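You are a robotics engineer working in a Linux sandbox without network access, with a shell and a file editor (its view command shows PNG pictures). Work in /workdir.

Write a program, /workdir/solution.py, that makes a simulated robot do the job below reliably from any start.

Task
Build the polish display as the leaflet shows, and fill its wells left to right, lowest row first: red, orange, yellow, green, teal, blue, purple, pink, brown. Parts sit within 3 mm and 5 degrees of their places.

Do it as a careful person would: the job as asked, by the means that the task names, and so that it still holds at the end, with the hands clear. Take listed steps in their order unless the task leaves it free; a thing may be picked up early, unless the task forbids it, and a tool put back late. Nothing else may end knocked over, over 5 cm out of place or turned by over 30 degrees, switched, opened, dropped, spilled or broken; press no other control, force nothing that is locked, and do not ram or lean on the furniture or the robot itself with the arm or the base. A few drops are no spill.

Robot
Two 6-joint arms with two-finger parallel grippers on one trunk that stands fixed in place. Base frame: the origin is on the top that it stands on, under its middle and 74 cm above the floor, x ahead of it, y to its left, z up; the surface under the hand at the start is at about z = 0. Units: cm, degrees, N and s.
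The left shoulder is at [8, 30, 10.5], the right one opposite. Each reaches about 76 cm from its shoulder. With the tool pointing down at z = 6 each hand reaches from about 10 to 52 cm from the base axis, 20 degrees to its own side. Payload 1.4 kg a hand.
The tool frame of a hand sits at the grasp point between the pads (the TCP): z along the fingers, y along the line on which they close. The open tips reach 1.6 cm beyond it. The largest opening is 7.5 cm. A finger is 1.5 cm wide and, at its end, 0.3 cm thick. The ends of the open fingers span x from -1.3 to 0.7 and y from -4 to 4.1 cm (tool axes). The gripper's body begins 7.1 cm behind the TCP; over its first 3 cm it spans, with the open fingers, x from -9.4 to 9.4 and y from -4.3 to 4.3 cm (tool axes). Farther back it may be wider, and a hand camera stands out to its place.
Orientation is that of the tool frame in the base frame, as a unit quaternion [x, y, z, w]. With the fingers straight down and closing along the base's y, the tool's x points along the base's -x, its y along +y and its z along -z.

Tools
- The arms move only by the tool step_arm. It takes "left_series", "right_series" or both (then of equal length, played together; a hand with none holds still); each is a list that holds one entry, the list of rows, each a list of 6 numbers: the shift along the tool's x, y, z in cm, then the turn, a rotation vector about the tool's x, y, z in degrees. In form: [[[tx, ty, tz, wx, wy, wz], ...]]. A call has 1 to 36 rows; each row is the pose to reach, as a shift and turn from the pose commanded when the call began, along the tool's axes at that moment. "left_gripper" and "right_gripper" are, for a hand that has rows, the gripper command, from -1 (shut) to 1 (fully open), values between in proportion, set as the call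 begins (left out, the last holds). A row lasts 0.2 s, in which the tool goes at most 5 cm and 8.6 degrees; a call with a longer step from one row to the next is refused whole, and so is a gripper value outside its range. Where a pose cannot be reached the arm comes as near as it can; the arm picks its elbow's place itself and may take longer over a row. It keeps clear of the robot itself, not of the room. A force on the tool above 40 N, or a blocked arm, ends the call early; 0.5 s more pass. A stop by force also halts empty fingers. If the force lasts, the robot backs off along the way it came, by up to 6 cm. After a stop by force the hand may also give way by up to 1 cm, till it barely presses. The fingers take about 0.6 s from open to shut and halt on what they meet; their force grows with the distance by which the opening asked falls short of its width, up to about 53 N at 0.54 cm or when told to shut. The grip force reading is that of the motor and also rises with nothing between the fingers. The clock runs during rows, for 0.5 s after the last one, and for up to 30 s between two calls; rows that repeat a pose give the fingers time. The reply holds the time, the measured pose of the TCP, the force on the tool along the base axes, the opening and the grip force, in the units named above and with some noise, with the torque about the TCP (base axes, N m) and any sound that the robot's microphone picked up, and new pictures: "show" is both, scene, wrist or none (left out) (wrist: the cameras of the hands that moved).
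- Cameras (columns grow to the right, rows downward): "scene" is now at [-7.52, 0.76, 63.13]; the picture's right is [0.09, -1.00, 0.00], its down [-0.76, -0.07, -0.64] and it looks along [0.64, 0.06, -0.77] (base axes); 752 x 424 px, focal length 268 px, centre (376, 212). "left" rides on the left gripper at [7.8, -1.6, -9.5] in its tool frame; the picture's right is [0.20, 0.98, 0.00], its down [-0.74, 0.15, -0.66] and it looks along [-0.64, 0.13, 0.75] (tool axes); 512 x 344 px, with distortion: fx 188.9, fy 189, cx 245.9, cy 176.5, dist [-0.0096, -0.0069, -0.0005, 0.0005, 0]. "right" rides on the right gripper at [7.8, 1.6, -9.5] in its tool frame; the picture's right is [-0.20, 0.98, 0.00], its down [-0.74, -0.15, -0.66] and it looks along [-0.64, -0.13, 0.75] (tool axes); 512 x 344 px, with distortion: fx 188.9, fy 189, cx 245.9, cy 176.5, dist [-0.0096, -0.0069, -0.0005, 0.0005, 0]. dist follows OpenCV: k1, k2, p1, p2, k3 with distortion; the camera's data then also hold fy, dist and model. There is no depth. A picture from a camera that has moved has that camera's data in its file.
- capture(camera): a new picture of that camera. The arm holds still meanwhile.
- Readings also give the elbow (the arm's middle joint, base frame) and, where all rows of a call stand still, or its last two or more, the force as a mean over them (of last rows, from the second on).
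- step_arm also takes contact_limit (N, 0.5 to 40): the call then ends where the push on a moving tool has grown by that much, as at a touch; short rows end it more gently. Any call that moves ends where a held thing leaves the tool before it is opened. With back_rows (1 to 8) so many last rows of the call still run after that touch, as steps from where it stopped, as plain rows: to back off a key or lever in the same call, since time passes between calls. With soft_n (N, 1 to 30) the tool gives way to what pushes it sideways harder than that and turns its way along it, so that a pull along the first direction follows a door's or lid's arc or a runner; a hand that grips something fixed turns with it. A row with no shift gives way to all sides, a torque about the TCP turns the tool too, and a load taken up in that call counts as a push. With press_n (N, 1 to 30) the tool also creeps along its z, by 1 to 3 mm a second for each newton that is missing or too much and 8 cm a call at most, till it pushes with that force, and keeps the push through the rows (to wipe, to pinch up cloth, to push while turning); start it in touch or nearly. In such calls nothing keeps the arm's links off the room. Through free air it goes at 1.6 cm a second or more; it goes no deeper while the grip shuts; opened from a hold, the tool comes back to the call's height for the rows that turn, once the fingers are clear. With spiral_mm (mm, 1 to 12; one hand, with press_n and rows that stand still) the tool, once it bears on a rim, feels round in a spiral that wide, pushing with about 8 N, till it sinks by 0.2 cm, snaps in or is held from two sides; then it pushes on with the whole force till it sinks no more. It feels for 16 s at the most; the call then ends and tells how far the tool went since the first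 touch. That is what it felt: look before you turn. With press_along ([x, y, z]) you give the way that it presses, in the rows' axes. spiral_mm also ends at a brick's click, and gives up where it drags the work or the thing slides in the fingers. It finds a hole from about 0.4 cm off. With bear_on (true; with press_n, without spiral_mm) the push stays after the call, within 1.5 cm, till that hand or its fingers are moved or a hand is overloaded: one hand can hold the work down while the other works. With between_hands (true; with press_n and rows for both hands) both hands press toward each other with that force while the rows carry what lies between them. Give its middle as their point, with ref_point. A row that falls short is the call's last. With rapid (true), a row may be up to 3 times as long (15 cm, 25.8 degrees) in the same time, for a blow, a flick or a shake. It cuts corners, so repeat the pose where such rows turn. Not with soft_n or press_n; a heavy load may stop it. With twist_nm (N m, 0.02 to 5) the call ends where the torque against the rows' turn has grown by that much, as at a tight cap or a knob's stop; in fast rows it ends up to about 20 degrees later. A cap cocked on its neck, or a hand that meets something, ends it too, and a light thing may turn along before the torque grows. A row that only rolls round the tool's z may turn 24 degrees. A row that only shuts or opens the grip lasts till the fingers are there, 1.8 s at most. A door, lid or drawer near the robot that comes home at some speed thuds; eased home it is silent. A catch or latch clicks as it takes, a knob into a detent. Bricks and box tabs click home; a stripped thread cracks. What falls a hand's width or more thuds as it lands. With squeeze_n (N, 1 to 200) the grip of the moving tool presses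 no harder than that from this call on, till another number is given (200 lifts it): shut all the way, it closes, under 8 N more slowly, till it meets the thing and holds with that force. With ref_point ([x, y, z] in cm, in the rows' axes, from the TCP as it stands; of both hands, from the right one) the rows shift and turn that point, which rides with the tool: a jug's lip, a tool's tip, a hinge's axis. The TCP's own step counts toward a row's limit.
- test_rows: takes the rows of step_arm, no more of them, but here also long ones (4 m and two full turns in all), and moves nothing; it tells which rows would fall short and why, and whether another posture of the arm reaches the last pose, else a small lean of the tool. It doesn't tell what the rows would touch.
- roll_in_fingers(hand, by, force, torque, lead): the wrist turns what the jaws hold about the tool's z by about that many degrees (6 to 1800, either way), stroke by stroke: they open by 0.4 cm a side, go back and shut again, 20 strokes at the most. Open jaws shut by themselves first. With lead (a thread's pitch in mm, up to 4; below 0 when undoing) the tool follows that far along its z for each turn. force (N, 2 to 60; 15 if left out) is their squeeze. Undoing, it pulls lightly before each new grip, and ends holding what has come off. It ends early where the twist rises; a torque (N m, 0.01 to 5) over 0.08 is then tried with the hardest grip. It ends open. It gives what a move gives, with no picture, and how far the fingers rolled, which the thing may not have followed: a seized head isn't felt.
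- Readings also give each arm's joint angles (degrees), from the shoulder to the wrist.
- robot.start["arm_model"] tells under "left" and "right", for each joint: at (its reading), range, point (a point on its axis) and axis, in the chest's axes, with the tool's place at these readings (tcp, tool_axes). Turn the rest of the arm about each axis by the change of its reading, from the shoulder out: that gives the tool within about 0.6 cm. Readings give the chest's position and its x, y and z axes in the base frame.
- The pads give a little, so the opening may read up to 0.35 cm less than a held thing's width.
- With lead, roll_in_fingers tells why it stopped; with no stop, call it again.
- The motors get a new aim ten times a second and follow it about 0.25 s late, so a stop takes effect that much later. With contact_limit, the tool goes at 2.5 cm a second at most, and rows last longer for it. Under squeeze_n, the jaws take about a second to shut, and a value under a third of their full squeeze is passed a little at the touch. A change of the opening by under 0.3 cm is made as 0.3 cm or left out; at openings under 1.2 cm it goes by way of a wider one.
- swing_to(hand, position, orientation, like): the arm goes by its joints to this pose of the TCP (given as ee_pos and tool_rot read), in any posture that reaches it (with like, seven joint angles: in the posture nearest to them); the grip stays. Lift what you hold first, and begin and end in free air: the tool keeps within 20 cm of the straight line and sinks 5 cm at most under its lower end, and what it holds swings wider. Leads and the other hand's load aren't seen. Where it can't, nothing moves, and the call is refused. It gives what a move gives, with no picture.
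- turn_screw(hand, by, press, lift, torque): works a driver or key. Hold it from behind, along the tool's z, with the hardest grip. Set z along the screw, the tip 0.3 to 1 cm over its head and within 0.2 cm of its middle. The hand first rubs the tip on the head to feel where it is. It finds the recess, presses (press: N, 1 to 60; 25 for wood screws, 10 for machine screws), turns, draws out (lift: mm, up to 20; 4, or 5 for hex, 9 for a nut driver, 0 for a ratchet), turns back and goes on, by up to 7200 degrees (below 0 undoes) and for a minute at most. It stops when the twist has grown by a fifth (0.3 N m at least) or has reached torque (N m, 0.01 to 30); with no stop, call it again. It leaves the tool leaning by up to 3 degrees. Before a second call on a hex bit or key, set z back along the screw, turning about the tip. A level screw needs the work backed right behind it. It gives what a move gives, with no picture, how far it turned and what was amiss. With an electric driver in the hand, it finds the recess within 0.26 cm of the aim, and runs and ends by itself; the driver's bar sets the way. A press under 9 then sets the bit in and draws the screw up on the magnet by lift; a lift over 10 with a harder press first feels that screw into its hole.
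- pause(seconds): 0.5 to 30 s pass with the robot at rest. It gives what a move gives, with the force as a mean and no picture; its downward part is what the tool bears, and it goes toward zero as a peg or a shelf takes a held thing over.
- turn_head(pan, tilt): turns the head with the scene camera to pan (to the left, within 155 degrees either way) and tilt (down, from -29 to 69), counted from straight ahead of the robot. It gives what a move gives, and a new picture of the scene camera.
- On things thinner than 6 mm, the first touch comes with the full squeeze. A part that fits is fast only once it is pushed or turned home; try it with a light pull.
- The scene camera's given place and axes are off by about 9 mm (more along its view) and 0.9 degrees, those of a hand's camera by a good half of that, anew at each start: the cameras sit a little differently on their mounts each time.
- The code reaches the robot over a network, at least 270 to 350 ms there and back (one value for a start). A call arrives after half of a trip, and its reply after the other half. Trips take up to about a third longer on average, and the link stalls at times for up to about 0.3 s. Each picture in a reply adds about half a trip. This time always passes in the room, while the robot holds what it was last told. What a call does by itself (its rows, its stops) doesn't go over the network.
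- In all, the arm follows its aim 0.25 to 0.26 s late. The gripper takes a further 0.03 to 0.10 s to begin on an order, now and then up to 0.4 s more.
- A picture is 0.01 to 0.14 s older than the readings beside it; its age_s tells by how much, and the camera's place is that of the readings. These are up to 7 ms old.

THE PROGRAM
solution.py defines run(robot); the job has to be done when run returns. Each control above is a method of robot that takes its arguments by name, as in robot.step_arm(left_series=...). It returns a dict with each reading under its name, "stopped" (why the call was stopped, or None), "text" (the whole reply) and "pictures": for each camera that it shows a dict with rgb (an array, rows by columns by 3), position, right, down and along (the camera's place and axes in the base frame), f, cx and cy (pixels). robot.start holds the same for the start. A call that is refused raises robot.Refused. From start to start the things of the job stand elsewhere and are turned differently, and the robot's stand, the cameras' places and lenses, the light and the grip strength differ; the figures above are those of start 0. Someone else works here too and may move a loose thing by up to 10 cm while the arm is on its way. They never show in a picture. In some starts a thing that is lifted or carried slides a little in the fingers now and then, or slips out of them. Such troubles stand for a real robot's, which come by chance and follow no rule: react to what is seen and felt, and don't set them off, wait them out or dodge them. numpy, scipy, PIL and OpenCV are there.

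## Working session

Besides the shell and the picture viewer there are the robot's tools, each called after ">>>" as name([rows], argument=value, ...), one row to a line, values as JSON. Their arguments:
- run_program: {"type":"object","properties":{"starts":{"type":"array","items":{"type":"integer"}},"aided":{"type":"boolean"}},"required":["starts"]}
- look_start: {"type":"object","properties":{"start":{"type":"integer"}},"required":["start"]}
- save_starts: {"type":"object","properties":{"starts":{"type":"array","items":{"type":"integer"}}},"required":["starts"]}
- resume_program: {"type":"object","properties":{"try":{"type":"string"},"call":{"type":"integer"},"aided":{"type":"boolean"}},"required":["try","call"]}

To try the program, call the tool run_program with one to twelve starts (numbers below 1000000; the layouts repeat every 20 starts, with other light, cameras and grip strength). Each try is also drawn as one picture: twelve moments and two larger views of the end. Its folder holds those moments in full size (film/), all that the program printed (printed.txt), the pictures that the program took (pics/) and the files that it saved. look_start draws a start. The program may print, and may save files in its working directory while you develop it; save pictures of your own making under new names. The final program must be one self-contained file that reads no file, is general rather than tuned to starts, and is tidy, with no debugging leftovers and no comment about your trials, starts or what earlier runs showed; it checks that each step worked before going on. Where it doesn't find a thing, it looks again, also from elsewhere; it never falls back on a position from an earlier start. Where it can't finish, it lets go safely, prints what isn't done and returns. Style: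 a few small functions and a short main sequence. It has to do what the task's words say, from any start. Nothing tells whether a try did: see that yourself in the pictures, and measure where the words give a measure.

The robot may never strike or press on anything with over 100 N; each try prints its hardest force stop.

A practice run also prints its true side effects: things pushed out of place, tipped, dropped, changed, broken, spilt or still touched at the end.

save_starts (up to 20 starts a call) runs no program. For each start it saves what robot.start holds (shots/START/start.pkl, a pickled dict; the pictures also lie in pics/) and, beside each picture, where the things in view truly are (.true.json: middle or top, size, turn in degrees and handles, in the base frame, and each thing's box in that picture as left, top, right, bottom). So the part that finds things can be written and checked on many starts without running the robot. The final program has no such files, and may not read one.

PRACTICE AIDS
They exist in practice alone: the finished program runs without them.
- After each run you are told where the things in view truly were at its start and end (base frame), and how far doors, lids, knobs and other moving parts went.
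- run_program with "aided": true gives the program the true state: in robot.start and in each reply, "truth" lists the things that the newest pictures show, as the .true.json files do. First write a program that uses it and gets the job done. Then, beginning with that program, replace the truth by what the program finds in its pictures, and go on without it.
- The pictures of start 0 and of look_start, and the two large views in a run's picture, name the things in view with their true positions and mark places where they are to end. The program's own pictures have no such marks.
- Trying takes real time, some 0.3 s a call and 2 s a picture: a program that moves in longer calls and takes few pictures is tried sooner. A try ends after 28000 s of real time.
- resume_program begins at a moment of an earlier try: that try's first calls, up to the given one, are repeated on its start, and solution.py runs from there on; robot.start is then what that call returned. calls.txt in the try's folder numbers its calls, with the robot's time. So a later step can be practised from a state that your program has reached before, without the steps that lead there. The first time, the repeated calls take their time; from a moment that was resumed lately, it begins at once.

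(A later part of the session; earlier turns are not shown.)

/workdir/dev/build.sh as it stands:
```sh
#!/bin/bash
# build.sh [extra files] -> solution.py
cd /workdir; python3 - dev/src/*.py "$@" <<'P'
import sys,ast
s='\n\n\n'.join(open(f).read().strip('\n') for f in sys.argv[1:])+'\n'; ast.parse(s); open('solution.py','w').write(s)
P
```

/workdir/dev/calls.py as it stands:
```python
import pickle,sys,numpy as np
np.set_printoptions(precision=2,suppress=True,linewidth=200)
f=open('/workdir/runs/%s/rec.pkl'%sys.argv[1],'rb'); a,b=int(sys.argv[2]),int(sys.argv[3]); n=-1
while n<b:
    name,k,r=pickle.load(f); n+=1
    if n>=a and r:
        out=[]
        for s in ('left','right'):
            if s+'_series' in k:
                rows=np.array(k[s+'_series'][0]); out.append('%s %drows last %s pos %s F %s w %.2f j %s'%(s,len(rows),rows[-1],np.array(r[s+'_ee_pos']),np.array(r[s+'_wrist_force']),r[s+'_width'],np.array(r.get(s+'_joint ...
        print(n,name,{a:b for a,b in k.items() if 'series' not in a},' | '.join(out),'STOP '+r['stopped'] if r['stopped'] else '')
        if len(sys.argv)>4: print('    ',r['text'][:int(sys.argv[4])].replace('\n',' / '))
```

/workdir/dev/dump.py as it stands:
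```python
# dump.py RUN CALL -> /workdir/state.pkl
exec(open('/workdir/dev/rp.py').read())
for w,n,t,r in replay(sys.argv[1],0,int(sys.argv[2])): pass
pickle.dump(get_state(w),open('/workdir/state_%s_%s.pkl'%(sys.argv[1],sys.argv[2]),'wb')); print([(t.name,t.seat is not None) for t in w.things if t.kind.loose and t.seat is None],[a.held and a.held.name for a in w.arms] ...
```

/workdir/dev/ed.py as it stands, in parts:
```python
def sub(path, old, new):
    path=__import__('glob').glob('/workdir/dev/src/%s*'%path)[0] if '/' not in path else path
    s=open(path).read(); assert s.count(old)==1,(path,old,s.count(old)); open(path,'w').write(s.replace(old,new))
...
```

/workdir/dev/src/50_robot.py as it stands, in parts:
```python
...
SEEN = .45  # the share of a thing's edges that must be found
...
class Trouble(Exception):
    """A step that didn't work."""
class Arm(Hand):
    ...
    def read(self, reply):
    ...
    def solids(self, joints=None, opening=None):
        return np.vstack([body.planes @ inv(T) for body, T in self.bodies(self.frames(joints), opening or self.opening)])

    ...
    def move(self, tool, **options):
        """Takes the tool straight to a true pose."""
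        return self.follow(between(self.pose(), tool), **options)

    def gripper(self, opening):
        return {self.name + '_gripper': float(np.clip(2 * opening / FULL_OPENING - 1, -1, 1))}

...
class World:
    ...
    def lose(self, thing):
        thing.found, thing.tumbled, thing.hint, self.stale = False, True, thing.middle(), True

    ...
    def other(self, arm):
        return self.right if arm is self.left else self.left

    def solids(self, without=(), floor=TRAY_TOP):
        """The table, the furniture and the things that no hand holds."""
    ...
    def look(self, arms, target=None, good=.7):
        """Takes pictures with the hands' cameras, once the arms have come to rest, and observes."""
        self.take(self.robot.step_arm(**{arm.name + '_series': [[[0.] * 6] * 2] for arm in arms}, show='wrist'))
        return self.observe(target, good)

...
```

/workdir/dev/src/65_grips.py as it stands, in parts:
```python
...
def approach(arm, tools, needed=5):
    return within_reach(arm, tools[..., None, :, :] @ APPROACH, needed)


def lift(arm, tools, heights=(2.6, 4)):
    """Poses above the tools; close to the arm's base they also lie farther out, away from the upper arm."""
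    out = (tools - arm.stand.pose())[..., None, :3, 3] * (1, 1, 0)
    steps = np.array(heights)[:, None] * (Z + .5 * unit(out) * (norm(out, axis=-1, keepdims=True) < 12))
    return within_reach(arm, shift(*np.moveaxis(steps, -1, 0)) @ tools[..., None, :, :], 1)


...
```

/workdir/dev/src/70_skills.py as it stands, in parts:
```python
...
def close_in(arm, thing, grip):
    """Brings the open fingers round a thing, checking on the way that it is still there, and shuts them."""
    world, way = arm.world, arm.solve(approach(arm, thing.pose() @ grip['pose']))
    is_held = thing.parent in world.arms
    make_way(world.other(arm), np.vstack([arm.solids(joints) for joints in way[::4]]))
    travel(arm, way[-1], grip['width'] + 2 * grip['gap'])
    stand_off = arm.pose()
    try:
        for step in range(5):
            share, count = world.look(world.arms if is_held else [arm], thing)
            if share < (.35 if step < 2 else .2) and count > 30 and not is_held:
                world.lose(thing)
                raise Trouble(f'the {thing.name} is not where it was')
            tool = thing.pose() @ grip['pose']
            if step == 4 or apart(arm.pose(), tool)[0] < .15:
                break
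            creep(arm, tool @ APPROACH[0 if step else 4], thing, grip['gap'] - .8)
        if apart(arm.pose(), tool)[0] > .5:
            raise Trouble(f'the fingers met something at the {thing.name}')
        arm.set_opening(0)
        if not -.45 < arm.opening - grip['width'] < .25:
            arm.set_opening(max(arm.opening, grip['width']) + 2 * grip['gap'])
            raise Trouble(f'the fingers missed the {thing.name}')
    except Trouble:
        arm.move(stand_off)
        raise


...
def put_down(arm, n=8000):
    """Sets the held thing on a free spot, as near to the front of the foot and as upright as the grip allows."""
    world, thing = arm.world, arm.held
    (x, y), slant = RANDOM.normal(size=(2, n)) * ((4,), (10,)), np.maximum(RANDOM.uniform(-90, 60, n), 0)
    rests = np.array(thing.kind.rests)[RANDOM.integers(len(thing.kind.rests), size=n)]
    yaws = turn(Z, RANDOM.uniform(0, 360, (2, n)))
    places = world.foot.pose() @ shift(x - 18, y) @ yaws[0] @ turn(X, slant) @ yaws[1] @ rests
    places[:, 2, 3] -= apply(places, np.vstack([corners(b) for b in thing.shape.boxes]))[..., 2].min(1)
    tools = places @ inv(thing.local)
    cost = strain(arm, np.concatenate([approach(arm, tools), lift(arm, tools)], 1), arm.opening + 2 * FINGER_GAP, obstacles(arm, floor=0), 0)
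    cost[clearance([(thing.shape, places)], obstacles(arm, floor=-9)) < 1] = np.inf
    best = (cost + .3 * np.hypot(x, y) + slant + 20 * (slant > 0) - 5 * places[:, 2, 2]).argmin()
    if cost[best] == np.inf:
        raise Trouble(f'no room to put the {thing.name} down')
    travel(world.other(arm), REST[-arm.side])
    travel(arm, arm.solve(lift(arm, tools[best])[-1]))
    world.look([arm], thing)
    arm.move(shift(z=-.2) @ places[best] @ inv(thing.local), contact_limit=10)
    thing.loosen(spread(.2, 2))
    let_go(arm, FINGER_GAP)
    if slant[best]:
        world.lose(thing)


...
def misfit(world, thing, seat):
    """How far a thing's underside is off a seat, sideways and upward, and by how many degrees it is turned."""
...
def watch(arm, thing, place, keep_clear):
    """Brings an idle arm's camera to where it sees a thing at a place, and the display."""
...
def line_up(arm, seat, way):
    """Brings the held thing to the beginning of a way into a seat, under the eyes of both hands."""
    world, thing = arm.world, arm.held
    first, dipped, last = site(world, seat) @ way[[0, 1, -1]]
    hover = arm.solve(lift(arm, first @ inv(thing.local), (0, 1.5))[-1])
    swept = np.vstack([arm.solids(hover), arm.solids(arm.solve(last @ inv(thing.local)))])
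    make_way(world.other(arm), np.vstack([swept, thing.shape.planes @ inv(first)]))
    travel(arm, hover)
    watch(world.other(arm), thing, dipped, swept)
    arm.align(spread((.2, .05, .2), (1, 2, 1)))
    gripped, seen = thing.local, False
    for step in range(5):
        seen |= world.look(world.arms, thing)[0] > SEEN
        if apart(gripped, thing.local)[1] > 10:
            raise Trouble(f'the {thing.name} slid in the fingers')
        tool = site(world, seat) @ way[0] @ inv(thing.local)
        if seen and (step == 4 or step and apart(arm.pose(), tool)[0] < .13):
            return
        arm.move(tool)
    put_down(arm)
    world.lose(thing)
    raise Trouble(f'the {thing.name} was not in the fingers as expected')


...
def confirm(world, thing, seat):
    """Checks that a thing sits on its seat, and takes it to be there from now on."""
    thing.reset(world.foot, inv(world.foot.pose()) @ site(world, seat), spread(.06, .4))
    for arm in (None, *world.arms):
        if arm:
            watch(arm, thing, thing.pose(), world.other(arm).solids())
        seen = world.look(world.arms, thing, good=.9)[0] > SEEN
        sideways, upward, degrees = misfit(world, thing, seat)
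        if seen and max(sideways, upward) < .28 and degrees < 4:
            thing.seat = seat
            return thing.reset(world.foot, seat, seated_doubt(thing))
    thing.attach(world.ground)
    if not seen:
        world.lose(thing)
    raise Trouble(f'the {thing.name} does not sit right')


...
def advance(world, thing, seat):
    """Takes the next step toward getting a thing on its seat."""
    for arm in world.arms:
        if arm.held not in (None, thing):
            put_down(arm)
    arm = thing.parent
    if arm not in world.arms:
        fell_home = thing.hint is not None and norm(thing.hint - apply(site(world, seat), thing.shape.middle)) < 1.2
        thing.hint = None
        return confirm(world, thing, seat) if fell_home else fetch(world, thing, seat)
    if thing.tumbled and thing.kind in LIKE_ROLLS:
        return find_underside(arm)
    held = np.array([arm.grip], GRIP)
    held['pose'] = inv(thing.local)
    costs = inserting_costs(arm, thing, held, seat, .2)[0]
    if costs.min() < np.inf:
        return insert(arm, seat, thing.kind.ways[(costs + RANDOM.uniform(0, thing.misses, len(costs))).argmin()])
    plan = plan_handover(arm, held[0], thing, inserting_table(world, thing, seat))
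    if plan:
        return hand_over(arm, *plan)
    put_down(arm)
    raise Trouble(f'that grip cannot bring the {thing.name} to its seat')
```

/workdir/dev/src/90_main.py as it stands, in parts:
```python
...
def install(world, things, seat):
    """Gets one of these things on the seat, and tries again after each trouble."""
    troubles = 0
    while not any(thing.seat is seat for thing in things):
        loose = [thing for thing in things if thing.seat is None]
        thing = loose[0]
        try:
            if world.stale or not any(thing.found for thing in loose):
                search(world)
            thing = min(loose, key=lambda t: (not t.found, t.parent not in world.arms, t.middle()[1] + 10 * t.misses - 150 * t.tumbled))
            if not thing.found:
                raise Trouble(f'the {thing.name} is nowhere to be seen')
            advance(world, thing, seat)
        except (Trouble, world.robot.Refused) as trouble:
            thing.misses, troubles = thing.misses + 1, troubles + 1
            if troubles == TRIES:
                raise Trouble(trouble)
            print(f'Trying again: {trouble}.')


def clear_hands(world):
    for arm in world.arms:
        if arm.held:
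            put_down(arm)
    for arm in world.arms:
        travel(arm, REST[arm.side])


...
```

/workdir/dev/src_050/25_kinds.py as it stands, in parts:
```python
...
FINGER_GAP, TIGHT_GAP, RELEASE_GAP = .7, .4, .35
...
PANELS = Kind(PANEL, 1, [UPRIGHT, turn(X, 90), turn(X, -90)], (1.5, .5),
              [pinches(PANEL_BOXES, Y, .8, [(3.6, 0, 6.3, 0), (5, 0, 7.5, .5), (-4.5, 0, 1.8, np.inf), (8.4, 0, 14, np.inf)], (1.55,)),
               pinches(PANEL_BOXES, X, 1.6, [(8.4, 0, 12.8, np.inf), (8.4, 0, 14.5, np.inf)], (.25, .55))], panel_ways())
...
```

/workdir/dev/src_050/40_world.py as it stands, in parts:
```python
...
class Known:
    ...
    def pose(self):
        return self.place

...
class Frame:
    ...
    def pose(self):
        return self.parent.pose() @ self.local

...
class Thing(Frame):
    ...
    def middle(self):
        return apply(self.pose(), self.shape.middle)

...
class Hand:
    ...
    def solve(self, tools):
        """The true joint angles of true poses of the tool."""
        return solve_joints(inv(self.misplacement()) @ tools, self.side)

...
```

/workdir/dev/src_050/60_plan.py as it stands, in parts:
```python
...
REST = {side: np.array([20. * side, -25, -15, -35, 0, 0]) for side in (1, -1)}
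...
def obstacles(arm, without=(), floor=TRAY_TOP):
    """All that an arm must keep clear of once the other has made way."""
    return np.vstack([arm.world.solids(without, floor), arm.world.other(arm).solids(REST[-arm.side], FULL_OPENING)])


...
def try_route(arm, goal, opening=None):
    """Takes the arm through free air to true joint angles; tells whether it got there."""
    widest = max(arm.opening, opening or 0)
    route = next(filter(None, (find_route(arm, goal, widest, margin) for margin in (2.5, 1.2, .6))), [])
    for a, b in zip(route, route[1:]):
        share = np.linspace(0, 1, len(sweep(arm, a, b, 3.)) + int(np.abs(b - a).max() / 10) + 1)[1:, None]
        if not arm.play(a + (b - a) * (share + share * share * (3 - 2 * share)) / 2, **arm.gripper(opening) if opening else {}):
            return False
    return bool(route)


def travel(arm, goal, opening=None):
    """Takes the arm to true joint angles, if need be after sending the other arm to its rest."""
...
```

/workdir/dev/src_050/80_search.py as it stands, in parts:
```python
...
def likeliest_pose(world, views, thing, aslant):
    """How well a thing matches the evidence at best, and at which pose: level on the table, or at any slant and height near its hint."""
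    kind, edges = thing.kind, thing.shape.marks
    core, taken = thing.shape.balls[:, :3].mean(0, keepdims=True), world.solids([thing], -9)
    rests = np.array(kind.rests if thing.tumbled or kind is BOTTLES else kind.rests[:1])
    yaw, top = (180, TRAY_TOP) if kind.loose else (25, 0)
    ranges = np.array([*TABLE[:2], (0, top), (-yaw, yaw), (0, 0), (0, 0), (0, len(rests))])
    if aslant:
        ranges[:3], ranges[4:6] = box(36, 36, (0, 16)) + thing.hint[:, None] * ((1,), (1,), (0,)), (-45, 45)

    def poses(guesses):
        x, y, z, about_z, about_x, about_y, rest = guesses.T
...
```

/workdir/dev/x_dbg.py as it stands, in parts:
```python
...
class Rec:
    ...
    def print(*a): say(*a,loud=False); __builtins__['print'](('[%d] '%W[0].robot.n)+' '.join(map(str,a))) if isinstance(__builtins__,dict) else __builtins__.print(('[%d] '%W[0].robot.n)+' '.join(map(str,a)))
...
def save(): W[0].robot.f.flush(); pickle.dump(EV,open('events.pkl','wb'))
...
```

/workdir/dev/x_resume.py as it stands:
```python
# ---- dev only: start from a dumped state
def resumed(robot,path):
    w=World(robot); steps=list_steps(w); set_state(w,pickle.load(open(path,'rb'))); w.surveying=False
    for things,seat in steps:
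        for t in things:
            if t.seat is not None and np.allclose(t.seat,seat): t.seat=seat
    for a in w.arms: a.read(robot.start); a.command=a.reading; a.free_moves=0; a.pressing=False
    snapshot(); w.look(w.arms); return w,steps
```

```bash
cd /workdir; cp -r dev/src dev/src_055; cat dev/ed.py; grep -n "^\[16[3-9]\]" runs/055_start138/log.txt | cut -c1-160 | head -8; cat > /tmp/e.py <<'E'
exec(open('/workdir/dev/ed.py').read())
sub('50',"thing.found, thing.tumbled, thing.hint, self.stale = False, True, thing.middle(), True",
 "thing.found, thing.tumbled, thing.hint, self.stale = False, not self.surveying, thing.middle(), True")
sub('80',"world.solids([thing], -9)","world.solids([thing], -.5)")
sub('60',"""**arm.gripper(opening) if opening else {}):
            return False
""","""**arm.gripper(opening) if opening else {}):
            if arm.held:
                arm.world.lose(arm.held)
                raise Trouble(f'the {arm.held.name} met something on the way')
            return False
""")
sub('70',"""    is_held = thing.parent in world.arms
    make_way""","""    make_way""")
sub('70',"""world.look(world.arms if is_held else [arm], thing)
            if share < (.35 if step < 2 else .2) and count > 30 and not is_held:""","""world.look(world.arms if thing.parent in world.arms else [arm], thing)
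            if share < (.35 if step < 2 else .2) and count > 30:""")
sub('70',"""    put_down(arm)
    world.lose(thing)
    raise Trouble(f'the {thing.name} was not in the fingers as expected')""","""    world.lose(thing)
    raise Trouble(f'the {thing.name} is not in the fingers as expected')""")
sub('70','''    """Sets the held thing on a free spot, as near to the front of the foot and as upright as the grip allows."""
    world, thing = arm.world, arm.held
''','''    """Sets the held thing on a free spot, as near to the front of the foot and as upright as the grip allows.
    One that is lost from sight may hang lower than it seems, so it is carried high."""
    world, thing = arm.world, arm.held
    heights = (2.6, 4) if thing.found else (2.6, 4, 7, 10, 13, 16)
    travel(world.other(arm), REST[-arm.side])
    if not thing.found:
        arm.move(lift(arm, arm.pose(), heights)[-1])
''')
sub('70',"np.concatenate([approach(arm, tools), lift(arm, tools)], 1), arm.opening + 2 * FINGER_GAP, obstacles(arm, floor=0), 0)",
 "np.concatenate([approach(arm, tools), lift(arm, tools, heights)], 1), arm.opening + 2 * FINGER_GAP, obstacles(arm, floor=0), 0)")
sub('70',"""    travel(world.other(arm), REST[-arm.side])
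    travel(arm, arm.solve(lift(arm, tools[best])[-1]))""","""    travel(arm, arm.solve(lift(arm, tools[best], heights)[-1]))""")
sub('70',"    if slant[best]:\n","    if slant[best] or not thing.found:\n")
sub('70',"""    for arm in (None, *world.arms):
        if arm:
            watch(arm, thing, thing.pose(), world.other(arm).solids())
        seen = world.look(world.arms, thing, good=.9)[0] > SEEN
        sideways, upward, degrees = misfit(world, thing, seat)
        if seen and max(sideways, upward) < .28 and degrees < 4:""","""    for arm, needed in zip((None, *world.arms), (.6, .58, .52)):
        if arm:
            watch(arm, thing, thing.pose(), world.other(arm).solids())
        share = world.look(world.arms, thing, good=.9)[0]
        sideways, upward, degrees = misfit(world, thing, seat)
        if share > needed and max(sideways, upward) < .28 and degrees < 4:""")
sub('70',"    if not seen:\n        world.lose(thing)\n    raise Trouble(f'the {thing.name} does not sit right')","    if share <= needed:\n        world.lose(thing)\n    raise Trouble(f'the {thing.name} does not sit right')")
sub('90',"""        try:
            if world.stale or""","""        try:
            for arm in world.arms:
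                if arm.held and not (arm.held.found and arm.held in loose):
                    put_down(arm)
            if world.stale or""")
sub('70',"""    for arm in world.arms:
        if arm.held not in (None, thing):
            put_down(arm)
    arm = thing.parent""","""    arm = thing.parent""")
E
python3 /tmp/e.py; grep -n "def put_down" -A34 dev/src/70_skills.py
```

```text
def sub(path, old, new):
    path=__import__('glob').glob('/workdir/dev/src/%s*'%path)[0] if '/' not in path else path
    s=open(path).read(); assert s.count(old)==1,(path,old,s.count(old)); open(path,'w').write(s.replace(old,new))
def block(path, first, upto, new):
    """replace from the text `first` up to (not including) the text `upto` (None = end)"""
    path=__import__('glob').glob('/workdir/dev/src/%s*'%path)[0] if '/' not in path else path
    s=open(path).read(); assert s.count(first)==1,(path,first,s.count(first)); a=s.index(first); b=s.index(upto,a+1) if upto else len(s)
    open(path,'w').write(s[:a]+new+s[b:])
260:[163] hand_over left [ -37.    0.   31. -116.  -59.   -1.]
261:[166] close_in right shelf 1.6/90@(-1.0,-0.3,0.8)
262:[168]   see left 
263:[168]   see right side 0.17 side 0.96 foot 0.82
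264:[168]    target shelf [0. 0.] T[28.6, -10.9, 13.3] y-100 t93 d[0.23 0.31 0.28] t93
66:def put_down(arm, n=8000):
67-    """Sets the held thing on a free spot, as near to the front of the foot and as upright as the grip allows.
68-    One that is lost from sight may hang lower than it seems, so it is carried high."""
69-    world, thing = arm.world, arm.held
70-    heights = (2.6, 4) if thing.found else (2.6, 4, 7, 10, 13, 16)
71-    travel(world.other(arm), REST[-arm.side])
72-    if not thing.found:
73-        arm.move(lift(arm, arm.pose(), heights)[-1])
74-    (x, y), slant = RANDOM.normal(size=(2, n)) * ((4,), (10,)), np.maximum(RANDOM.uniform(-90, 60, n), 0)
75-    rests = np.array(thing.kind.rests)[RANDOM.integers(len(thing.kind.rests), size=n)]
76-    yaws = turn(Z, RANDOM.uniform(0, 360, (2, n)))
77-    places = world.foot.pose() @ shift(x - 18, y) @ yaws[0] @ turn(X, slant) @ yaws[1] @ rests
78-    places[:, 2, 3] -= apply(places, np.vstack([corners(b) for b in thing.shape.boxes]))[..., 2].min(1)
79-    tools = places @ inv(thing.local)
80-    cost = strain(arm, np.concatenate([approach(arm, tools), lift(arm, tools, heights)], 1), arm.opening + 2 * FINGER_GAP, obstacles(arm, floor=0), 0)
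81-    cost[clearance([(thing.shape, places)], obstacles(arm, floor=-9)) < 1] = np.inf
82-    best = (cost + .3 * np.hypot(x, y) + slant + 20 * (slant > 0) - 5 * places[:, 2, 2]).argmin()
83-    if cost[best] == np.inf:
84-        raise Trouble(f'no room to put the {thing.name} down')
85-    travel(arm, arm.solve(lift(arm, tools[best], heights)[-1]))
86-    world.look([arm], thing)
87-    arm.move(shift(z=-.2) @ places[best] @ inv(thing.local), contact_limit=10)
88-    thing.loosen(spread(.2, 2))
89-    let_go(arm, FINGER_GAP)
90-    if slant[best] or not thing.found:
91-        world.lose(thing)
92-
93-
94-def hole_darkness(arm, underside, n=60000):
95-    """Shows a face of the held bar to the head's camera; tells by what share it is darker where the holes would be than
96-    beside them, or None if it can't be shown."""
97-    world, thing, eye = arm.world, arm.held, arm.world.head.pose()[:3, 3]
98-    spots = apply(underside, [[(0, y + off, 0) for off in np.arange(-2, 2.1, .2)] for y in (-SLOT_Y, SLOT_Y)])
99-    joints = RANDOM.uniform(JOINT_LOW, JOINT_HIGH, (n, 6))
100-    faces = arm.frames(joints)[6] @ thing.local @ underside
```

```bash
cd /workdir; cat dev/x_res.py; cat dev/lib.py | head -20; python3 dev/dump.py 055_start138 66; ls *.pkl
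```

```text
def resume_setup(robot):
    r=robot.step_arm(left_series=[[[0.]*6]],right_series=[[[0.]*6]],show='both'); robot.start.update(r) if 0 else None
    class Rb:
        def __getattr__(s,k): return getattr(robot,k)
    rb=Rb(); rb.start=r; w=World(rb); look=looker(w); th=things_from_truth(w,r['truth'])
    w.furniture.append(planes(apply(shift(54,9,0)@turn(Y,37),corners(box((0,1),44,(0,30))))))
    foot=th['foot'][0]
    for P in th['panel']:
        y=(inv(foot.pose())@P.pose())[1,3]
        if abs(y)<10: P.reset(foot,shift(0,np.sign(y)*SLOT_Y,SLOT_FLOOR),spread((.03,.03,.02),(.3,.05,.15)))
    jmove(w.left,tool((30,28,24),-30,35),opening=7.5); jmove(w.right,tool((30,-24,24),30,35),opening=7.5)
    w.look(w.arms,[]); print([round(w.calibrate(a),2) for a in w.arms]); w.observe([foot]+w.things)
    return w,th,look
def sweep_keys(entry,tilt,inset,amp,dz=.3,sink=1.2):
    """tilt>0: rear low"""
    s=np.sign(tilt); x=-s*inset
    return [(0,x,0,entry+1.5,0,tilt),(4,x,0,entry-dz,0,tilt),(3,x,amp,entry-dz-.05,0,tilt),(6,x,-amp,entry-dz-.15,0,tilt),(5,x,amp*.7,entry-dz-.25,0,tilt),(2,x,0,entry-dz-.3,0,tilt),
            (4,s*.5,0,entry-dz-.4,0,tilt),(4,s*.4,0,entry-dz-.6,0,0),(3,0,0,-.3,0,0)]
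def plate_keys(entry,tilt,inset,amp,dz=.3):
    return [(k[0],-k[1],*k[2:]) for k in sweep_keys(entry,tilt,inset,amp,dz)]
import glob,pickle,json,sys,os,time
for _f in sorted(glob.glob('/workdir/dev/src/*.py')): exec(compile(open(_f).read(),_f,'exec'))
np.set_printoptions(precision=2,suppress=True,linewidth=170)
def start(s): return pickle.load(open(f'/workdir/shots/{s}/start.pkl','rb'))
def truth(s):
    T={}
    for c in ['scene','left','right']:
        for t in json.load(open(f'/workdir/shots/{s}/pics/000_{c}.true.json'))['things']: T[(t['name'],tuple(t['centre']))]=t
    return list(T.values())
def canvas(rgb,k=3,gamma=.7): return cv2.resize((255*(np.clip(rgb[...,::-1],0,255)/255.)**gamma).astype(np.uint8),None,fx=k,fy=k,interpolation=cv2.INTER_CUBIC)
def dots(im,px,k=3,col=(0,0,255),r=1):
    for p in px: cv2.circle(im,tuple(int(round(v*16)) for v in (p+.5)*k-.5),int(r*16),col,-1,cv2.LINE_AA,4)
def cam_pose(p): return pose(Rotation.from_matrix(np.c_[p['right'],p['down'],p['along']]).as_matrix(),p['position'])
def tool_pose(r,side): return pose(Rotation.from_quat(r[side+'_tool_rot']).as_matrix(),r[side+'_ee_pos'])
def grid(ims,cols,out='/workdir/pics/a.png'):
    h=max(i.shape[0] for i in ims); w=max(i.shape[1] for i in ims)
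    ims=[cv2.copyMakeBorder(i,0,h-i.shape[0],0,w-i.shape[1],0) for i in ims]
    while len(ims)%cols: ims.append(ims[0]*0)
    cv2.imwrite(out,np.vstack([np.hstack(ims[i:i+cols]) for i in range(0,len(ims),cols)]))
[('side panel', False), ('shelf', False), ('shelf', False), ('shelf', False), ('rail', False), ('red bottle', False), ('orange bottle', False), ('yellow bottle', False), ('green bottle', False), ('teal bottle', False), ('blue bottle', False), ('purple bottle', False), ('pink bottle', False), ('brown bottle', False), ('header', False)] ['side panel', None]
state_026_start7_490.pkl
state_026_start9_451.pkl
state_055_start138_66.pkl
```

```bash
cd /workdir; rm state_026*; cat > /tmp/cfg.py <<'E'
def run(robot):
    w,steps=resumed(robot,'/workdir/state_055_start138_66.pkl')
    try:
        for things,seat in steps[:3]: install(w,things,seat)
    except Trouble as e: print('FAILED',e)
    finally: save()
    clear_hands(w)
E
dev/build.sh dev/x_dbg.py dev/state.py dev/x_resume.py /tmp/cfg.py
```

```text
(no output)
```

>>> resume_program(try="055_start138", call=66, aided=true)

```text
start 138: the program ran to its end; ended at 505 s after 84 calls; force stops 0; side effects: none; picture: runs/056_start138/film.png
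truly, at the start (base frame, cm): marble display foot middle [36.8, 10.7, 0.9], turned -91.0 degrees; stepped side panel middle [35.1, 47.8, 11.0], turned -88.0 degrees; stepped side panel middle [35.3, 42.4, 11.0], turned -88.0 degrees; white display shelf middle [36.0, 27.2, 1.6], turned 2.0 degrees; square red gel bottle middle [55.9, -14.0, 1.3], turned -168.0 degrees; square orange gel bottle middle [28.2, -37.6, 1.3], turned 170.0 degrees; square yellow gel bottle middle [55.9, -27.6, 1.3], turned 170.0 degrees; white display shelf middle [37.3, -10.0, 1.6], turned 0.0 degrees; square green gel bottle middle [40.5, -38.1, 1.3], turned -17.0 degrees; square teal gel bottle middle [16.3, -13.6, 3.2], turned 157.0 degrees; square blue gel bottle middle [39.3, -27.9, 4.0], turned 93.0 degrees; white display shelf middle [37.3, -17.2, 1.6], turned 0.0 degrees; square purple gel bottle middle [45.8, -37.2, 1.3], turned 2.0 degrees; square pink gel bottle middle [32.1, -24.2, 4.0], turned -90.0 degrees; square brown gel bottle middle [21.4, -35.3, 3.2], turned -6.0 degrees; gold front rail middle [35.7, 32.8, 1.7], turned 2.0 degrees
truly, at the end (base frame, cm): marble display foot middle [36.8, 10.7, 0.9], turned -91.0 degrees; stepped side panel middle [36.8, 1.9, 10.6], turned -91.0 degrees; stepped side panel middle [36.9, 19.5, 10.6], turned -91.0 degrees; white display shelf middle [36.0, 27.2, 1.6], turned 2.0 degrees; square red gel bottle middle [55.9, -14.0, 1.3], turned -168.0 degrees; square orange gel bottle middle [28.2, -37.6, 1.3], turned 170.0 degrees; square yellow gel bottle middle [55.9, -27.6, 1.3], turned 170.0 degrees; white display shelf middle [37.3, -10.0, 1.6], turned 0.0 degrees; square green gel bottle middle [40.5, -38.1, 1.3], turned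 -17.0 degrees; square teal gel bottle middle [16.3, -13.6, 3.2], turned 157.0 degrees; square blue gel bottle middle [39.3, -27.9, 4.0], turned 93.0 degrees; white display shelf middle [32.0, 10.8, 4.8], turned 89.0 degrees; square purple gel bottle middle [45.8, -37.2, 1.3], turned 2.0 degrees; square pink gel bottle middle [32.1, -24.2, 4.0], turned -90.0 degrees; square brown gel bottle middle [21.4, -35.3, 3.2], turned -6.0 degrees; gold front rail middle [35.7, 32.8, 1.7], turned 2.0 degrees
[2] Trying again: the side panel met something on the way.
[5] Trying again: the side panel slipped out of the fingers.
```

```bash
cd /workdir; grep -v "  see " runs/056_start138/log.txt | cut -c1-190 | head -50; python3 dev/calls.py 056_start138 1 7 | cut -c1-250
```

```text
[1] insert left side panel
[2] STOP stopped in row 16 (left hand): the arm was blocked; the commanded pose is now the measured
[2]   !! insert the side panel met something on the way
[2] Trying again: the side panel met something on the way.
[2] put_down left
[5] STOP stopped in row 23 (left hand): the held thing left the tool; the commanded pose is now the
[5]   !! put_down the side panel slipped out of the fingers
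[5] Trying again: the side panel slipped out of the fingers.
[5] search
[8]   detect-lp False 0.43 [35.5  2.7 10.5] [0. 0. 1.]
[8]   detect side panel hint [35.53  2.66 10.47]  2.8s
[9]   detect-lp False 0.53 [18.8 19.4 10.5] [0. 0. 1.]
[9]   detect-lp True 0.47 [18.9 19.4 10.5] [ 0.   -0.02  1.  ]
[9]   detect side panel hint [18.83 19.37 10.48]  6.4s
[11]   detect-lp False 0.58 [18.9 19.4 10.4] [0. 0. 1.]
[11]   detect-lp True 0.42 [19.2 19.5 10.3] [ 0.01 -0.11  0.99]
[11]   detect side panel FOUND T[19.5, 19.1, 10.1] y-164 t0 d[-0.48  0.31  0.11] t0  13.1s
[11]   -> plan_pick right 0.8/75@(8.4,0.0,14.0) 0s
[11] close_in right side panel 0.8/75@(8.4,0.0,14.0)
[13]    target side panel [  0.92 130.  ] T[19.5, 19.1, 10.1] y-164 t0 d[-0.47  0.38 -0.03] t0
[15]    target side panel [  0.84 127.  ] T[19.5, 19.1, 10.1] y-164 t0 d[-0.48  0.34 -0.  ] t0
[17]    target side panel [  0.82 129.  ] T[19.5, 19.1, 10.1] y-164 t0 d[-0.48  0.3  -0.01] t0
[19]    target side panel [  0.8 126. ] T[19.5, 19.1, 10.1] y-164 t0 d[-0.48  0.3  -0.01] t0
[20]   -> close_in w 0.74 err [ 0.03  0.06 -0.01 -0.2   0.16 -0.22] T[19.4, 19.1, 10.1] y-164 t0 d[-0.38  0.3  -0.01] t0 10s
[21] hand_over right [ 51. -30.  26. -63.   1.  57.]
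[23] close_in left side panel 0.8/45@(3.6,0.0,6.3)
[25]    target side panel [  0.75 235.  ] T[37.4, -0.1, 20.2] y171 t56 d[-0.08  0.96  0.18] t54
[27]    target side panel [  0.82 191.  ] T[37.4, -0.1, 20.2] y171 t56 d[-0.06  0.78  0.12] t54
[29]    target side panel [  0.62 171.  ] T[37.4, -0.1, 20.2] y171 t56 d[-0.03  0.63  0.09] t55
[31]    target side panel [  0.58 168.  ] T[37.4, -0.1, 20.2] y171 t56 d[-0.02  0.61  0.09] t55
[33]    target side panel [  0.55 168.  ] T[37.4, -0.1, 20.2] y171 t56 d[-0.02  0.61  0.09] t55
[34]   -> close_in w 0.74 err [0.06 0.08 0.   0.24 0.16 0.04] T[37.4, -0.1, 20.2] y171 t56 d[-0.03  0.61  0.07] t55 15s
[36] insert left side panel
[40]    target side panel [  0.66 242.  ] T[36.5, 0.9, 14.5] y-91 t7 d[-0.05  0.7   0.1 ] t6
[42]    target side panel [  0.68 274.  ] T[36.9, 0.7, 13.9] y-91 t8 d[-0.02  0.78  0.07] t7
[44]    target side panel [  0.66 280.  ] T[36.8, 0.8, 13.9] y-91 t8 d[ 0.07  0.79 -0.  ] t8
[46]    target side panel [  0.68 281.  ] T[36.8, 0.9, 13.7] y-91 t8 d[0.01 0.71 0.08] t8
[48]    target side panel [  0.75 235.  ] T[36.8, 1.9, 10.6] y-91 t0 d[-0.06  0.82 -0.1 ] t0
[48]   -> misfit [ 0.22 -0.01  0.6 ] [ 0.16  0.07 -0.02 -0.26  0.05  0.54] T[36.8, 1.9, 10.6] y-91 t0 d[-0.06  0.82 -0.1 ] t0 0s
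[51]    target side panel [  0.86 376.  ] T[36.8, 1.9, 10.6] y-91 t0 d[-0.18  0.73 -0.08] t0
[51]   -> misfit [0.03 0.02 0.2 ] [ 0.03  0.   -0.   -0.13  0.11  0.11] T[36.8, 1.9, 10.6] y-91 t0 d[-0.18  0.73 -0.08] t0 0s
[51]   -> confirm OK 1s
[51]   -> plan_pick right 4.2/15@(-0.0,0.3,2.1) 0s
[51] close_in right shelf 4.2/15@(-0.0,0.3,2.1)
[53]    target shelf [  0.95 210.  ] T[37.3, -17.2, 1.6] y0 t0 d[ 0.11  0.65 -0.13] t0
[55]    target shelf [  0.9 210. ] T[37.3, -17.2, 1.6] y0 t0 d[ 0.12  0.66 -0.1 ] t0
[57]    target shelf [  0.88 209.  ] T[37.3, -17.2, 1.6] y0 t0 d[ 0.13  0.66 -0.08] t0
[59]    target shelf [  0.87 209.  ] T[37.3, -17.2, 1.6] y0 t0 d[ 0.13  0.67 -0.08] t0
[61]    target shelf [  0.89 209.  ] T[37.3, -17.2, 1.6] y0 t0 d[ 0.13  0.67 -0.07] t0
[62]   -> close_in w 4.13 err [-0.12  0.01  0.01 -0.07 -0.08  0.1 ] T[37.3, -17.2, 1.6] y0 t0 d[ 0.13  0.67 -0.07] t0 9s
1 step_arm {'show': 'wrist'} left 2rows last [0. 0. 0. 0. 0. 0.] pos [45.01  8.54 41.02] F [ 0.2 -0.2  0.5] w 0.74 j [ 40.  -3.   0.  78.  24. 124.  16.] | right 2rows last [0. 0. 0. 0. 0. 0.] pos [ 36.13 -41.35  40.24] F [ 0.7 -0.5  1.2] w 7.49 j [-
2 step_arm {} left 16rows last [29.96 -2.18 -0.36 -2.06 38.01 -1.25] pos [48.76  1.01 25.06] F [1.3 3.3 2.6] w 1.06 j [ 44.   9.   0.  98.   1. 129.  35.] STOP stopped in row 16 (left hand): the arm was blocked; the commanded pose is now the measured
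3 step_arm {} right 2rows last [-0.07 -0.08  0.01  0.23 -0.21  0.12] pos [ 36.1  -41.46  40.33] F [-0.6  1.7 -2.3] w 7.49 j [-21. -25.   0.  89.  41.  90.   1.] 
4 step_arm {} left 17rows last [-14.27  -6.09  -3.87   0.12   0.08   0.08] pos [48.7   0.35 39.01] F [-5.2  4.8 -8.1] w 0.74 j [ 42.  24.   0.  39.  49. 123.  36.] 
5 step_arm {} left 23rows last [ 21.52  11.76 -22.66  61.    31.92  59.06] pos [20.86  5.49 23.55] F [ 0.9 -1.1  1.8] w 0.00 j [ 50. -26.   0. 110.  49.  68. -22.] STOP stopped in row 23 (left hand): the held thing left the tool; the commanded pose i
6 step_arm {'left_gripper': -0.7333333333333334} left 27rows last [  6.65  22.83 -35.47 -88.66 -20.53 -43.45] pos [36.99 40.47 41.85] F [ 1.3 -0.9  0. ] w 0.99 j [-19. -26.   0.  89.  37.  89.   0.] 
7 step_arm {'right_gripper': 1.0} right 2rows last [ 0.03  0.03  0.01  0.16 -0.06 -0.  ] pos [ 36.12 -41.35  40.35] F [-0.7 -0.7 -0.3] w 7.49 j [-21. -25.   0.  89.  41.  90.   1.] 
```

View /workdir/runs/056_start138/film.png

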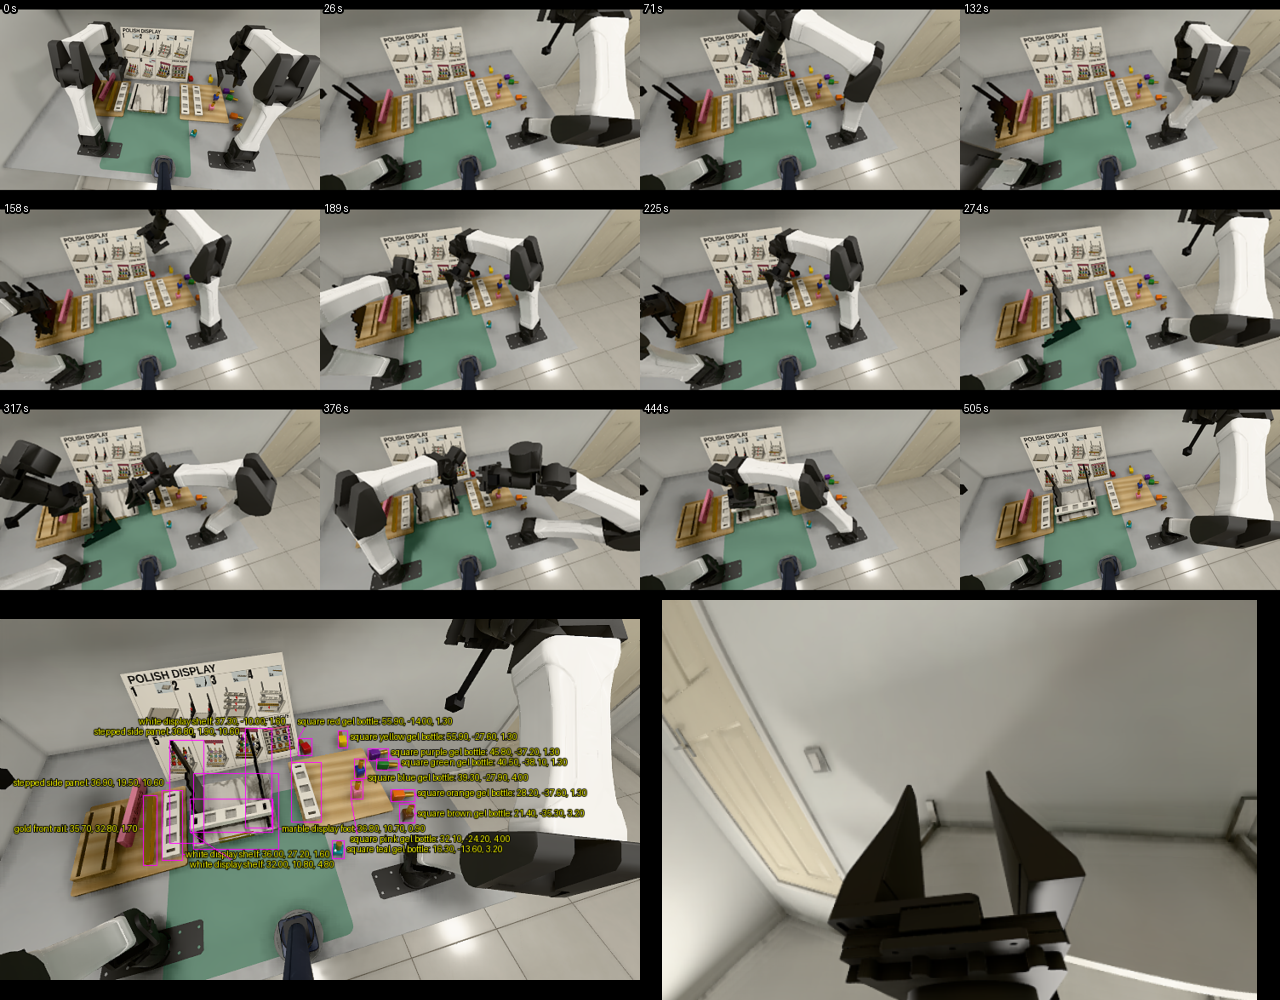

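```bash
cd /workdir; cat > /tmp/cfg.py <<'E'
CHANCE={PANELS:1}; MODES=dict(lift=.5,air=4,hover=3,close=.5)
_ls=list_steps
def list_steps(w): return _ls(w)[:2]
E
dev/build.sh dev/x_dbg.py dev/x_drop.py /tmp/cfg.py
```

```text
(no output)
```

>>> run_program(starts=[140,141,142,143], aided=true)

```text
start 140: the program ran to its end; ended at 278 s after 71 calls; force stops 0; side effects: none; picture: runs/057_start140/film.png
truly, at the start (base frame, cm): marble display foot middle [34.3, 9.0, 0.9], turned -90.0 degrees; stepped side panel middle [30.6, 47.5, 11.0], turned -94.0 degrees; stepped side panel middle [30.3, 42.1, 11.0], turned -94.0 degrees; white display shelf middle [29.3, 27.0, 1.6], turned -4.0 degrees; square red gel bottle middle [37.3, -24.2, 4.0], turned -90.0 degrees; square orange gel bottle middle [30.6, -31.0, 4.0], turned -173.0 degrees; square yellow gel bottle middle [49.8, -25.0, 4.0], turned 151.0 degrees; white display shelf middle [37.3, -10.0, 1.6], turned 0.0 degrees; square green gel bottle middle [39.4, -30.3, 4.0], turned -123.0 degrees; square teal gel bottle middle [16.5, -13.1, 3.2], turned -173.0 degrees; square blue gel bottle middle [42.5, -24.2, 4.0], turned -90.0 degrees; white display shelf middle [39.1, -17.8, 1.6], turned 2.0 degrees; square purple gel bottle middle [53.3, -38.4, 1.3], turned -118.0 degrees; square pink gel bottle middle [32.1, -24.2, 4.0], turned -90.0 degrees; square brown gel bottle middle [24.7, -20.2, 4.0], turned 47.0 degrees; gold front rail middle [29.7, 32.5, 1.7], turned -4.0 degrees
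truly, at the end (base frame, cm): marble display foot middle [34.3, 9.0, 0.9], turned -90.0 degrees; stepped side panel middle [34.3, 0.2, 10.6], turned -90.0 degrees; stepped side panel middle [34.3, 17.8, 10.6], turned -90.0 degrees; white display shelf middle [29.3, 27.0, 1.6], turned -4.0 degrees; square red gel bottle middle [37.3, -24.2, 4.0], turned -90.0 degrees; square orange gel bottle middle [30.6, -31.0, 4.0], turned -173.0 degrees; square yellow gel bottle middle [49.8, -25.0, 4.0], turned 151.0 degrees; white display shelf middle [37.3, -10.0, 1.6], turned 0.0 degrees; square green gel bottle middle [39.4, -30.3, 4.0], turned -123.0 degrees; square teal gel bottle middle [16.5, -13.1, 3.2], turned -173.0 degrees; square blue gel bottle middle [42.5, -24.2, 4.0], turned -90.0 degrees; white display shelf middle [39.1, -17.8, 1.6], turned 2.0 degrees; square purple gel bottle middle [53.3, -38.4, 1.3], turned -118.0 degrees; square pink gel bottle middle [32.1, -24.2, 4.0], turned -90.0 degrees; square brown gel bottle middle [24.7, -20.2, 4.0], turned 47.0 degrees; gold front rail middle [29.7, 32.5, 1.7], turned -4.0 degrees
[25] [25] DROP lift side panel [-4.  33.1 14.8] low 4.6
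[56] [56] DROP hover side panel [ 0.4 -7.9 15.1] low 4.4
[71] Not in place: shelf, shelf, shelf, rail, red bottle, orange bottle, yellow bottle, green bottle, teal bottle, blue bottle, purple bottle, pink bottle, brown bottle, header.
[71] seated 2 misses 0 clock 278.0 real 187 MB 398

start 141: the program ran to its end; ended at 301 s after 62 calls; force stops 0; side effects: none; picture: runs/057_start141/film.png
truly, at the start (base frame, cm): marble display foot middle [37.9, 15.2, 0.9], turned -85.0 degrees; stepped side panel middle [36.7, 54.0, 11.0], turned -90.0 degrees; stepped side panel middle [36.6, 48.6, 11.0], turned -90.0 degrees; white display shelf middle [36.5, 33.4, 1.6], turned 0.0 degrees; square red gel bottle middle [55.1, -26.2, 1.3], turned 85.0 degrees; square orange gel bottle middle [32.1, -25.4, 4.0], turned -90.0 degrees; square yellow gel bottle middle [47.7, -19.2, 4.0], turned -90.0 degrees; white display shelf middle [36.4, -2.0, 1.6], turned 173.0 degrees; square green gel bottle middle [47.9, -32.3, 1.3], turned -159.0 degrees; square teal gel bottle middle [19.5, -11.0, 3.2], turned 6.0 degrees; square blue gel bottle middle [42.5, -19.2, 4.0], turned -90.0 degrees; white display shelf middle [37.3, -12.2, 1.6], turned 0.0 degrees; square purple gel bottle middle [37.3, -25.4, 4.0], turned -90.0 degrees; square pink gel bottle middle [32.1, -19.2, 4.0], turned -90.0 degrees; square brown gel bottle middle [14.3, -15.8, 3.2], turned -112.0 degrees; gold front rail middle [36.5, 39.0, 1.7], turned 0.0 degrees
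truly, at the end (base frame, cm): marble display foot middle [37.9, 15.2, 0.9], turned -85.0 degrees; stepped side panel middle [36.7, 54.0, 11.0], turned -90.0 degrees; stepped side panel middle [16.4, 6.9, 0.6], turned -25.0 degrees; white display shelf middle [36.6, 33.4, 1.6], turned -1.0 degrees; square red gel bottle middle [55.1, -26.2, 1.3], turned 85.0 degrees; square orange gel bottle middle [32.1, -25.4, 4.0], turned -90.0 degrees; square yellow gel bottle middle [47.7, -19.2, 4.0], turned -90.0 degrees; white display shelf middle [36.4, -2.0, 1.6], turned 173.0 degrees; square green gel bottle middle [47.9, -32.3, 1.3], turned -159.0 degrees; square teal gel bottle middle [19.5, -11.0, 3.2], turned 6.0 degrees; square blue gel bottle middle [42.5, -19.2, 4.0], turned -90.0 degrees; white display shelf middle [37.3, -12.2, 1.6], turned 0.0 degrees; square purple gel bottle middle [37.3, -25.4, 4.0], turned -90.0 degrees; square pink gel bottle middle [32.1, -19.2, 4.0], turned -90.0 degrees; square brown gel bottle middle [14.3, -15.8, 3.2], turned -112.0 degrees; gold front rail middle [36.5, 39.0, 1.7], turned 0.0 degrees
[32] [32] DROP air side panel [-6.3 13.8 14.5] low 6.4
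[47] Trying again: the side panel is not in the fingers as expected.
[60] Trying again: no grip fits the side panel.
[60] Trying again: no grip fits the side panel.
[60] Trying again: no grip fits the side panel.
[60] Trying again: no grip fits the side panel.
[60] Trying again: no grip fits the side panel.
[60] Trying again: no grip fits the side panel.
[60] Trying again: no grip fits the side panel.
[60] Trying again: no grip fits the side panel.
[60] FAILED side panel no grip fits the side panel
[60] Giving up: no grip fits the side panel.
[62] Not in place: side panel, side panel, shelf, shelf, shelf, rail, red bottle, orange bottle, yellow bottle, green bottle, teal bottle, blue bottle, purple bottle, pink bottle, brown bottle, header.
[62] seated 0 misses 10 clock 300.5 real 255 MB 464

start 142: the program ran to its end; ended at 295 s after 78 calls; force stops 0; side effects: none; picture: runs/057_start142/film.png
truly, at the start (base frame, cm): marble display foot middle [38.4, 5.7, 0.9], turned -88.0 degrees; stepped side panel middle [37.3, 44.0, 11.0], turned -90.0 degrees; stepped side panel middle [37.3, 38.6, 11.0], turned -90.0 degrees; white display shelf middle [39.4, 21.3, 1.6], turned 179.0 degrees; square red gel bottle middle [54.9, -40.5, 1.3], turned 143.0 degrees; square orange gel bottle middle [32.1, -35.4, 4.0], turned -90.0 degrees; square yellow gel bottle middle [50.0, -27.7, 4.0], turned -92.0 degrees; white display shelf middle [37.3, -15.0, 1.6], turned 0.0 degrees; square green gel bottle middle [42.5, -35.4, 4.0], turned -90.0 degrees; square teal gel bottle middle [18.1, -17.2, 3.2], turned -27.0 degrees; square blue gel bottle middle [42.5, -29.2, 4.0], turned -90.0 degrees; white display shelf middle [37.3, -22.2, 1.6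], turned 0.0 degrees; square purple gel bottle middle [37.3, -35.4, 4.0], turned -90.0 degrees; square pink gel bottle middle [32.1, -29.2, 4.0], turned -90.0 degrees; square brown gel bottle middle [25.8, -41.0, 3.2], turned 58.0 degrees; gold front rail middle [37.3, 29.0, 1.7], turned 0.0 degrees
truly, at the end (base frame, cm): marble display foot middle [38.4, 5.7, 0.9], turned -88.0 degrees; stepped side panel middle [38.7, -3.1, 10.6], turned -88.0 degrees; stepped side panel middle [38.1, 14.5, 10.6], turned -88.0 degrees; white display shelf middle [39.4, 21.3, 1.6], turned 179.0 degrees; square red gel bottle middle [54.9, -40.5, 1.3], turned 143.0 degrees; square orange gel bottle middle [32.1, -35.4, 4.0], turned -90.0 degrees; square yellow gel bottle middle [50.0, -27.7, 4.0], turned -92.0 degrees; white display shelf middle [37.3, -15.0, 1.6], turned 0.0 degrees; square green gel bottle middle [42.5, -35.4, 4.0], turned -90.0 degrees; square teal gel bottle middle [18.1, -17.2, 3.2], turned -27.0 degrees; square blue gel bottle middle [42.5, -29.2, 4.0], turned -90.0 degrees; white display shelf middle [37.3, -22.2, 1.6], turned 0.0 degrees; square purple gel bottle middle [37.3, -35.4, 4.0], turned -90.0 degrees; square pink gel bottle middle [32.1, -29.2, 4.0], turned -90.0 degrees; square brown gel bottle middle [25.8, -41.0, 3.2], turned 58.0 degrees; gold front rail middle [37.3, 29.0, 1.7], turned 0.0 degrees
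[30] [30] DROP hover side panel [ 0.   7.9 15.3] low 4.6
[57] [57] DROP air side panel [-18.1   9.4  14.2] low 6.7
[63] Trying again: the side panel slid in the fingers.
[78] Not in place: shelf, shelf, shelf, rail, red bottle, orange bottle, yellow bottle, green bottle, teal bottle, blue bottle, purple bottle, pink bottle, brown bottle, header.
[78] seated 2 misses 1 clock 295.0 real 205 MB 435

start 143: the program ran to its end; ended at 394 s after 104 calls; force stops 0; side effects: none; picture: runs/057_start143/film.png
truly, at the start (base frame, cm): marble display foot middle [38.8, 16.1, 0.9], turned -96.0 degrees; stepped side panel middle [34.9, 54.0, 11.0], turned -91.0 degrees; stepped side panel middle [34.8, 48.6, 11.0], turned -91.0 degrees; white display shelf middle [34.6, 33.4, 1.6], turned -1.0 degrees; square red gel bottle middle [35.9, -15.2, 4.0], turned -86.0 degrees; square orange gel bottle middle [31.1, -21.7, 4.0], turned -86.0 degrees; square yellow gel bottle middle [51.7, -14.0, 3.2], turned 88.0 degrees; white display shelf middle [35.0, -1.0, 1.6], turned 4.0 degrees; square green gel bottle middle [45.0, -21.7, 4.0], turned 162.0 degrees; square teal gel bottle middle [24.8, -24.8, 4.0], turned -23.0 degrees; square blue gel bottle middle [41.1, -14.9, 4.0], turned -86.0 degrees; white display shelf middle [35.5, -8.2, 1.6], turned 4.0 degrees; square purple gel bottle middle [34.3, -28.4, 1.3], turned -14.0 degrees; square pink gel bottle middle [30.7, -15.5, 4.0], turned -86.0 degrees; square brown gel bottle middle [12.8, -9.8, 3.2], turned -11.0 degrees; gold front rail middle [34.7, 39.0, 1.7], turned -1.0 degrees
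truly, at the end (base frame, cm): marble display foot middle [38.8, 16.1, 0.9], turned -96.0 degrees; stepped side panel middle [37.9, 7.3, 10.6], turned -96.0 degrees; stepped side panel middle [39.7, 24.8, 10.6], turned -96.0 degrees; white display shelf middle [34.6, 33.4, 1.6], turned -1.0 degrees; square red gel bottle middle [35.9, -15.2, 4.0], turned -86.0 degrees; square orange gel bottle middle [31.1, -21.7, 4.0], turned -86.0 degrees; square yellow gel bottle middle [51.7, -14.0, 3.2], turned 88.0 degrees; white display shelf middle [38.2, -4.1, 1.6], turned 2.0 degrees; square green gel bottle middle [45.0, -21.7, 4.0], turned 162.0 degrees; square teal gel bottle middle [24.8, -24.8, 4.0], turned -23.0 degrees; square blue gel bottle middle [41.1, -14.9, 4.0], turned -86.0 degrees; white display shelf middle [35.5, -8.4, 1.6], turned 2.0 degrees; square purple gel bottle middle [34.3, -28.4, 1.3], turned -14.0 degrees; square pink gel bottle middle [30.7, -15.5, 4.0], turned -86.0 degrees; square brown gel bottle middle [12.8, -9.8, 3.2], turned -11.0 degrees; gold front rail middle [34.6, 39.0, 1.7], turned -1.0 degrees
[28] [28] DROP air side panel [ -7.1 -14.3  17.6] low 6.9
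[32] Trying again: the side panel met something on the way.
[82] [82] DROP air side panel [ -7.3 -13.7  17.3] low 5.6
[104] Not in place: shelf, shelf, shelf, rail, red bottle, orange bottle, yellow bottle, green bottle, teal bottle, blue bottle, purple bottle, pink bottle, brown bottle, header.
[104] seated 2 misses 1 clock 393.9 real 262 MB 474
```

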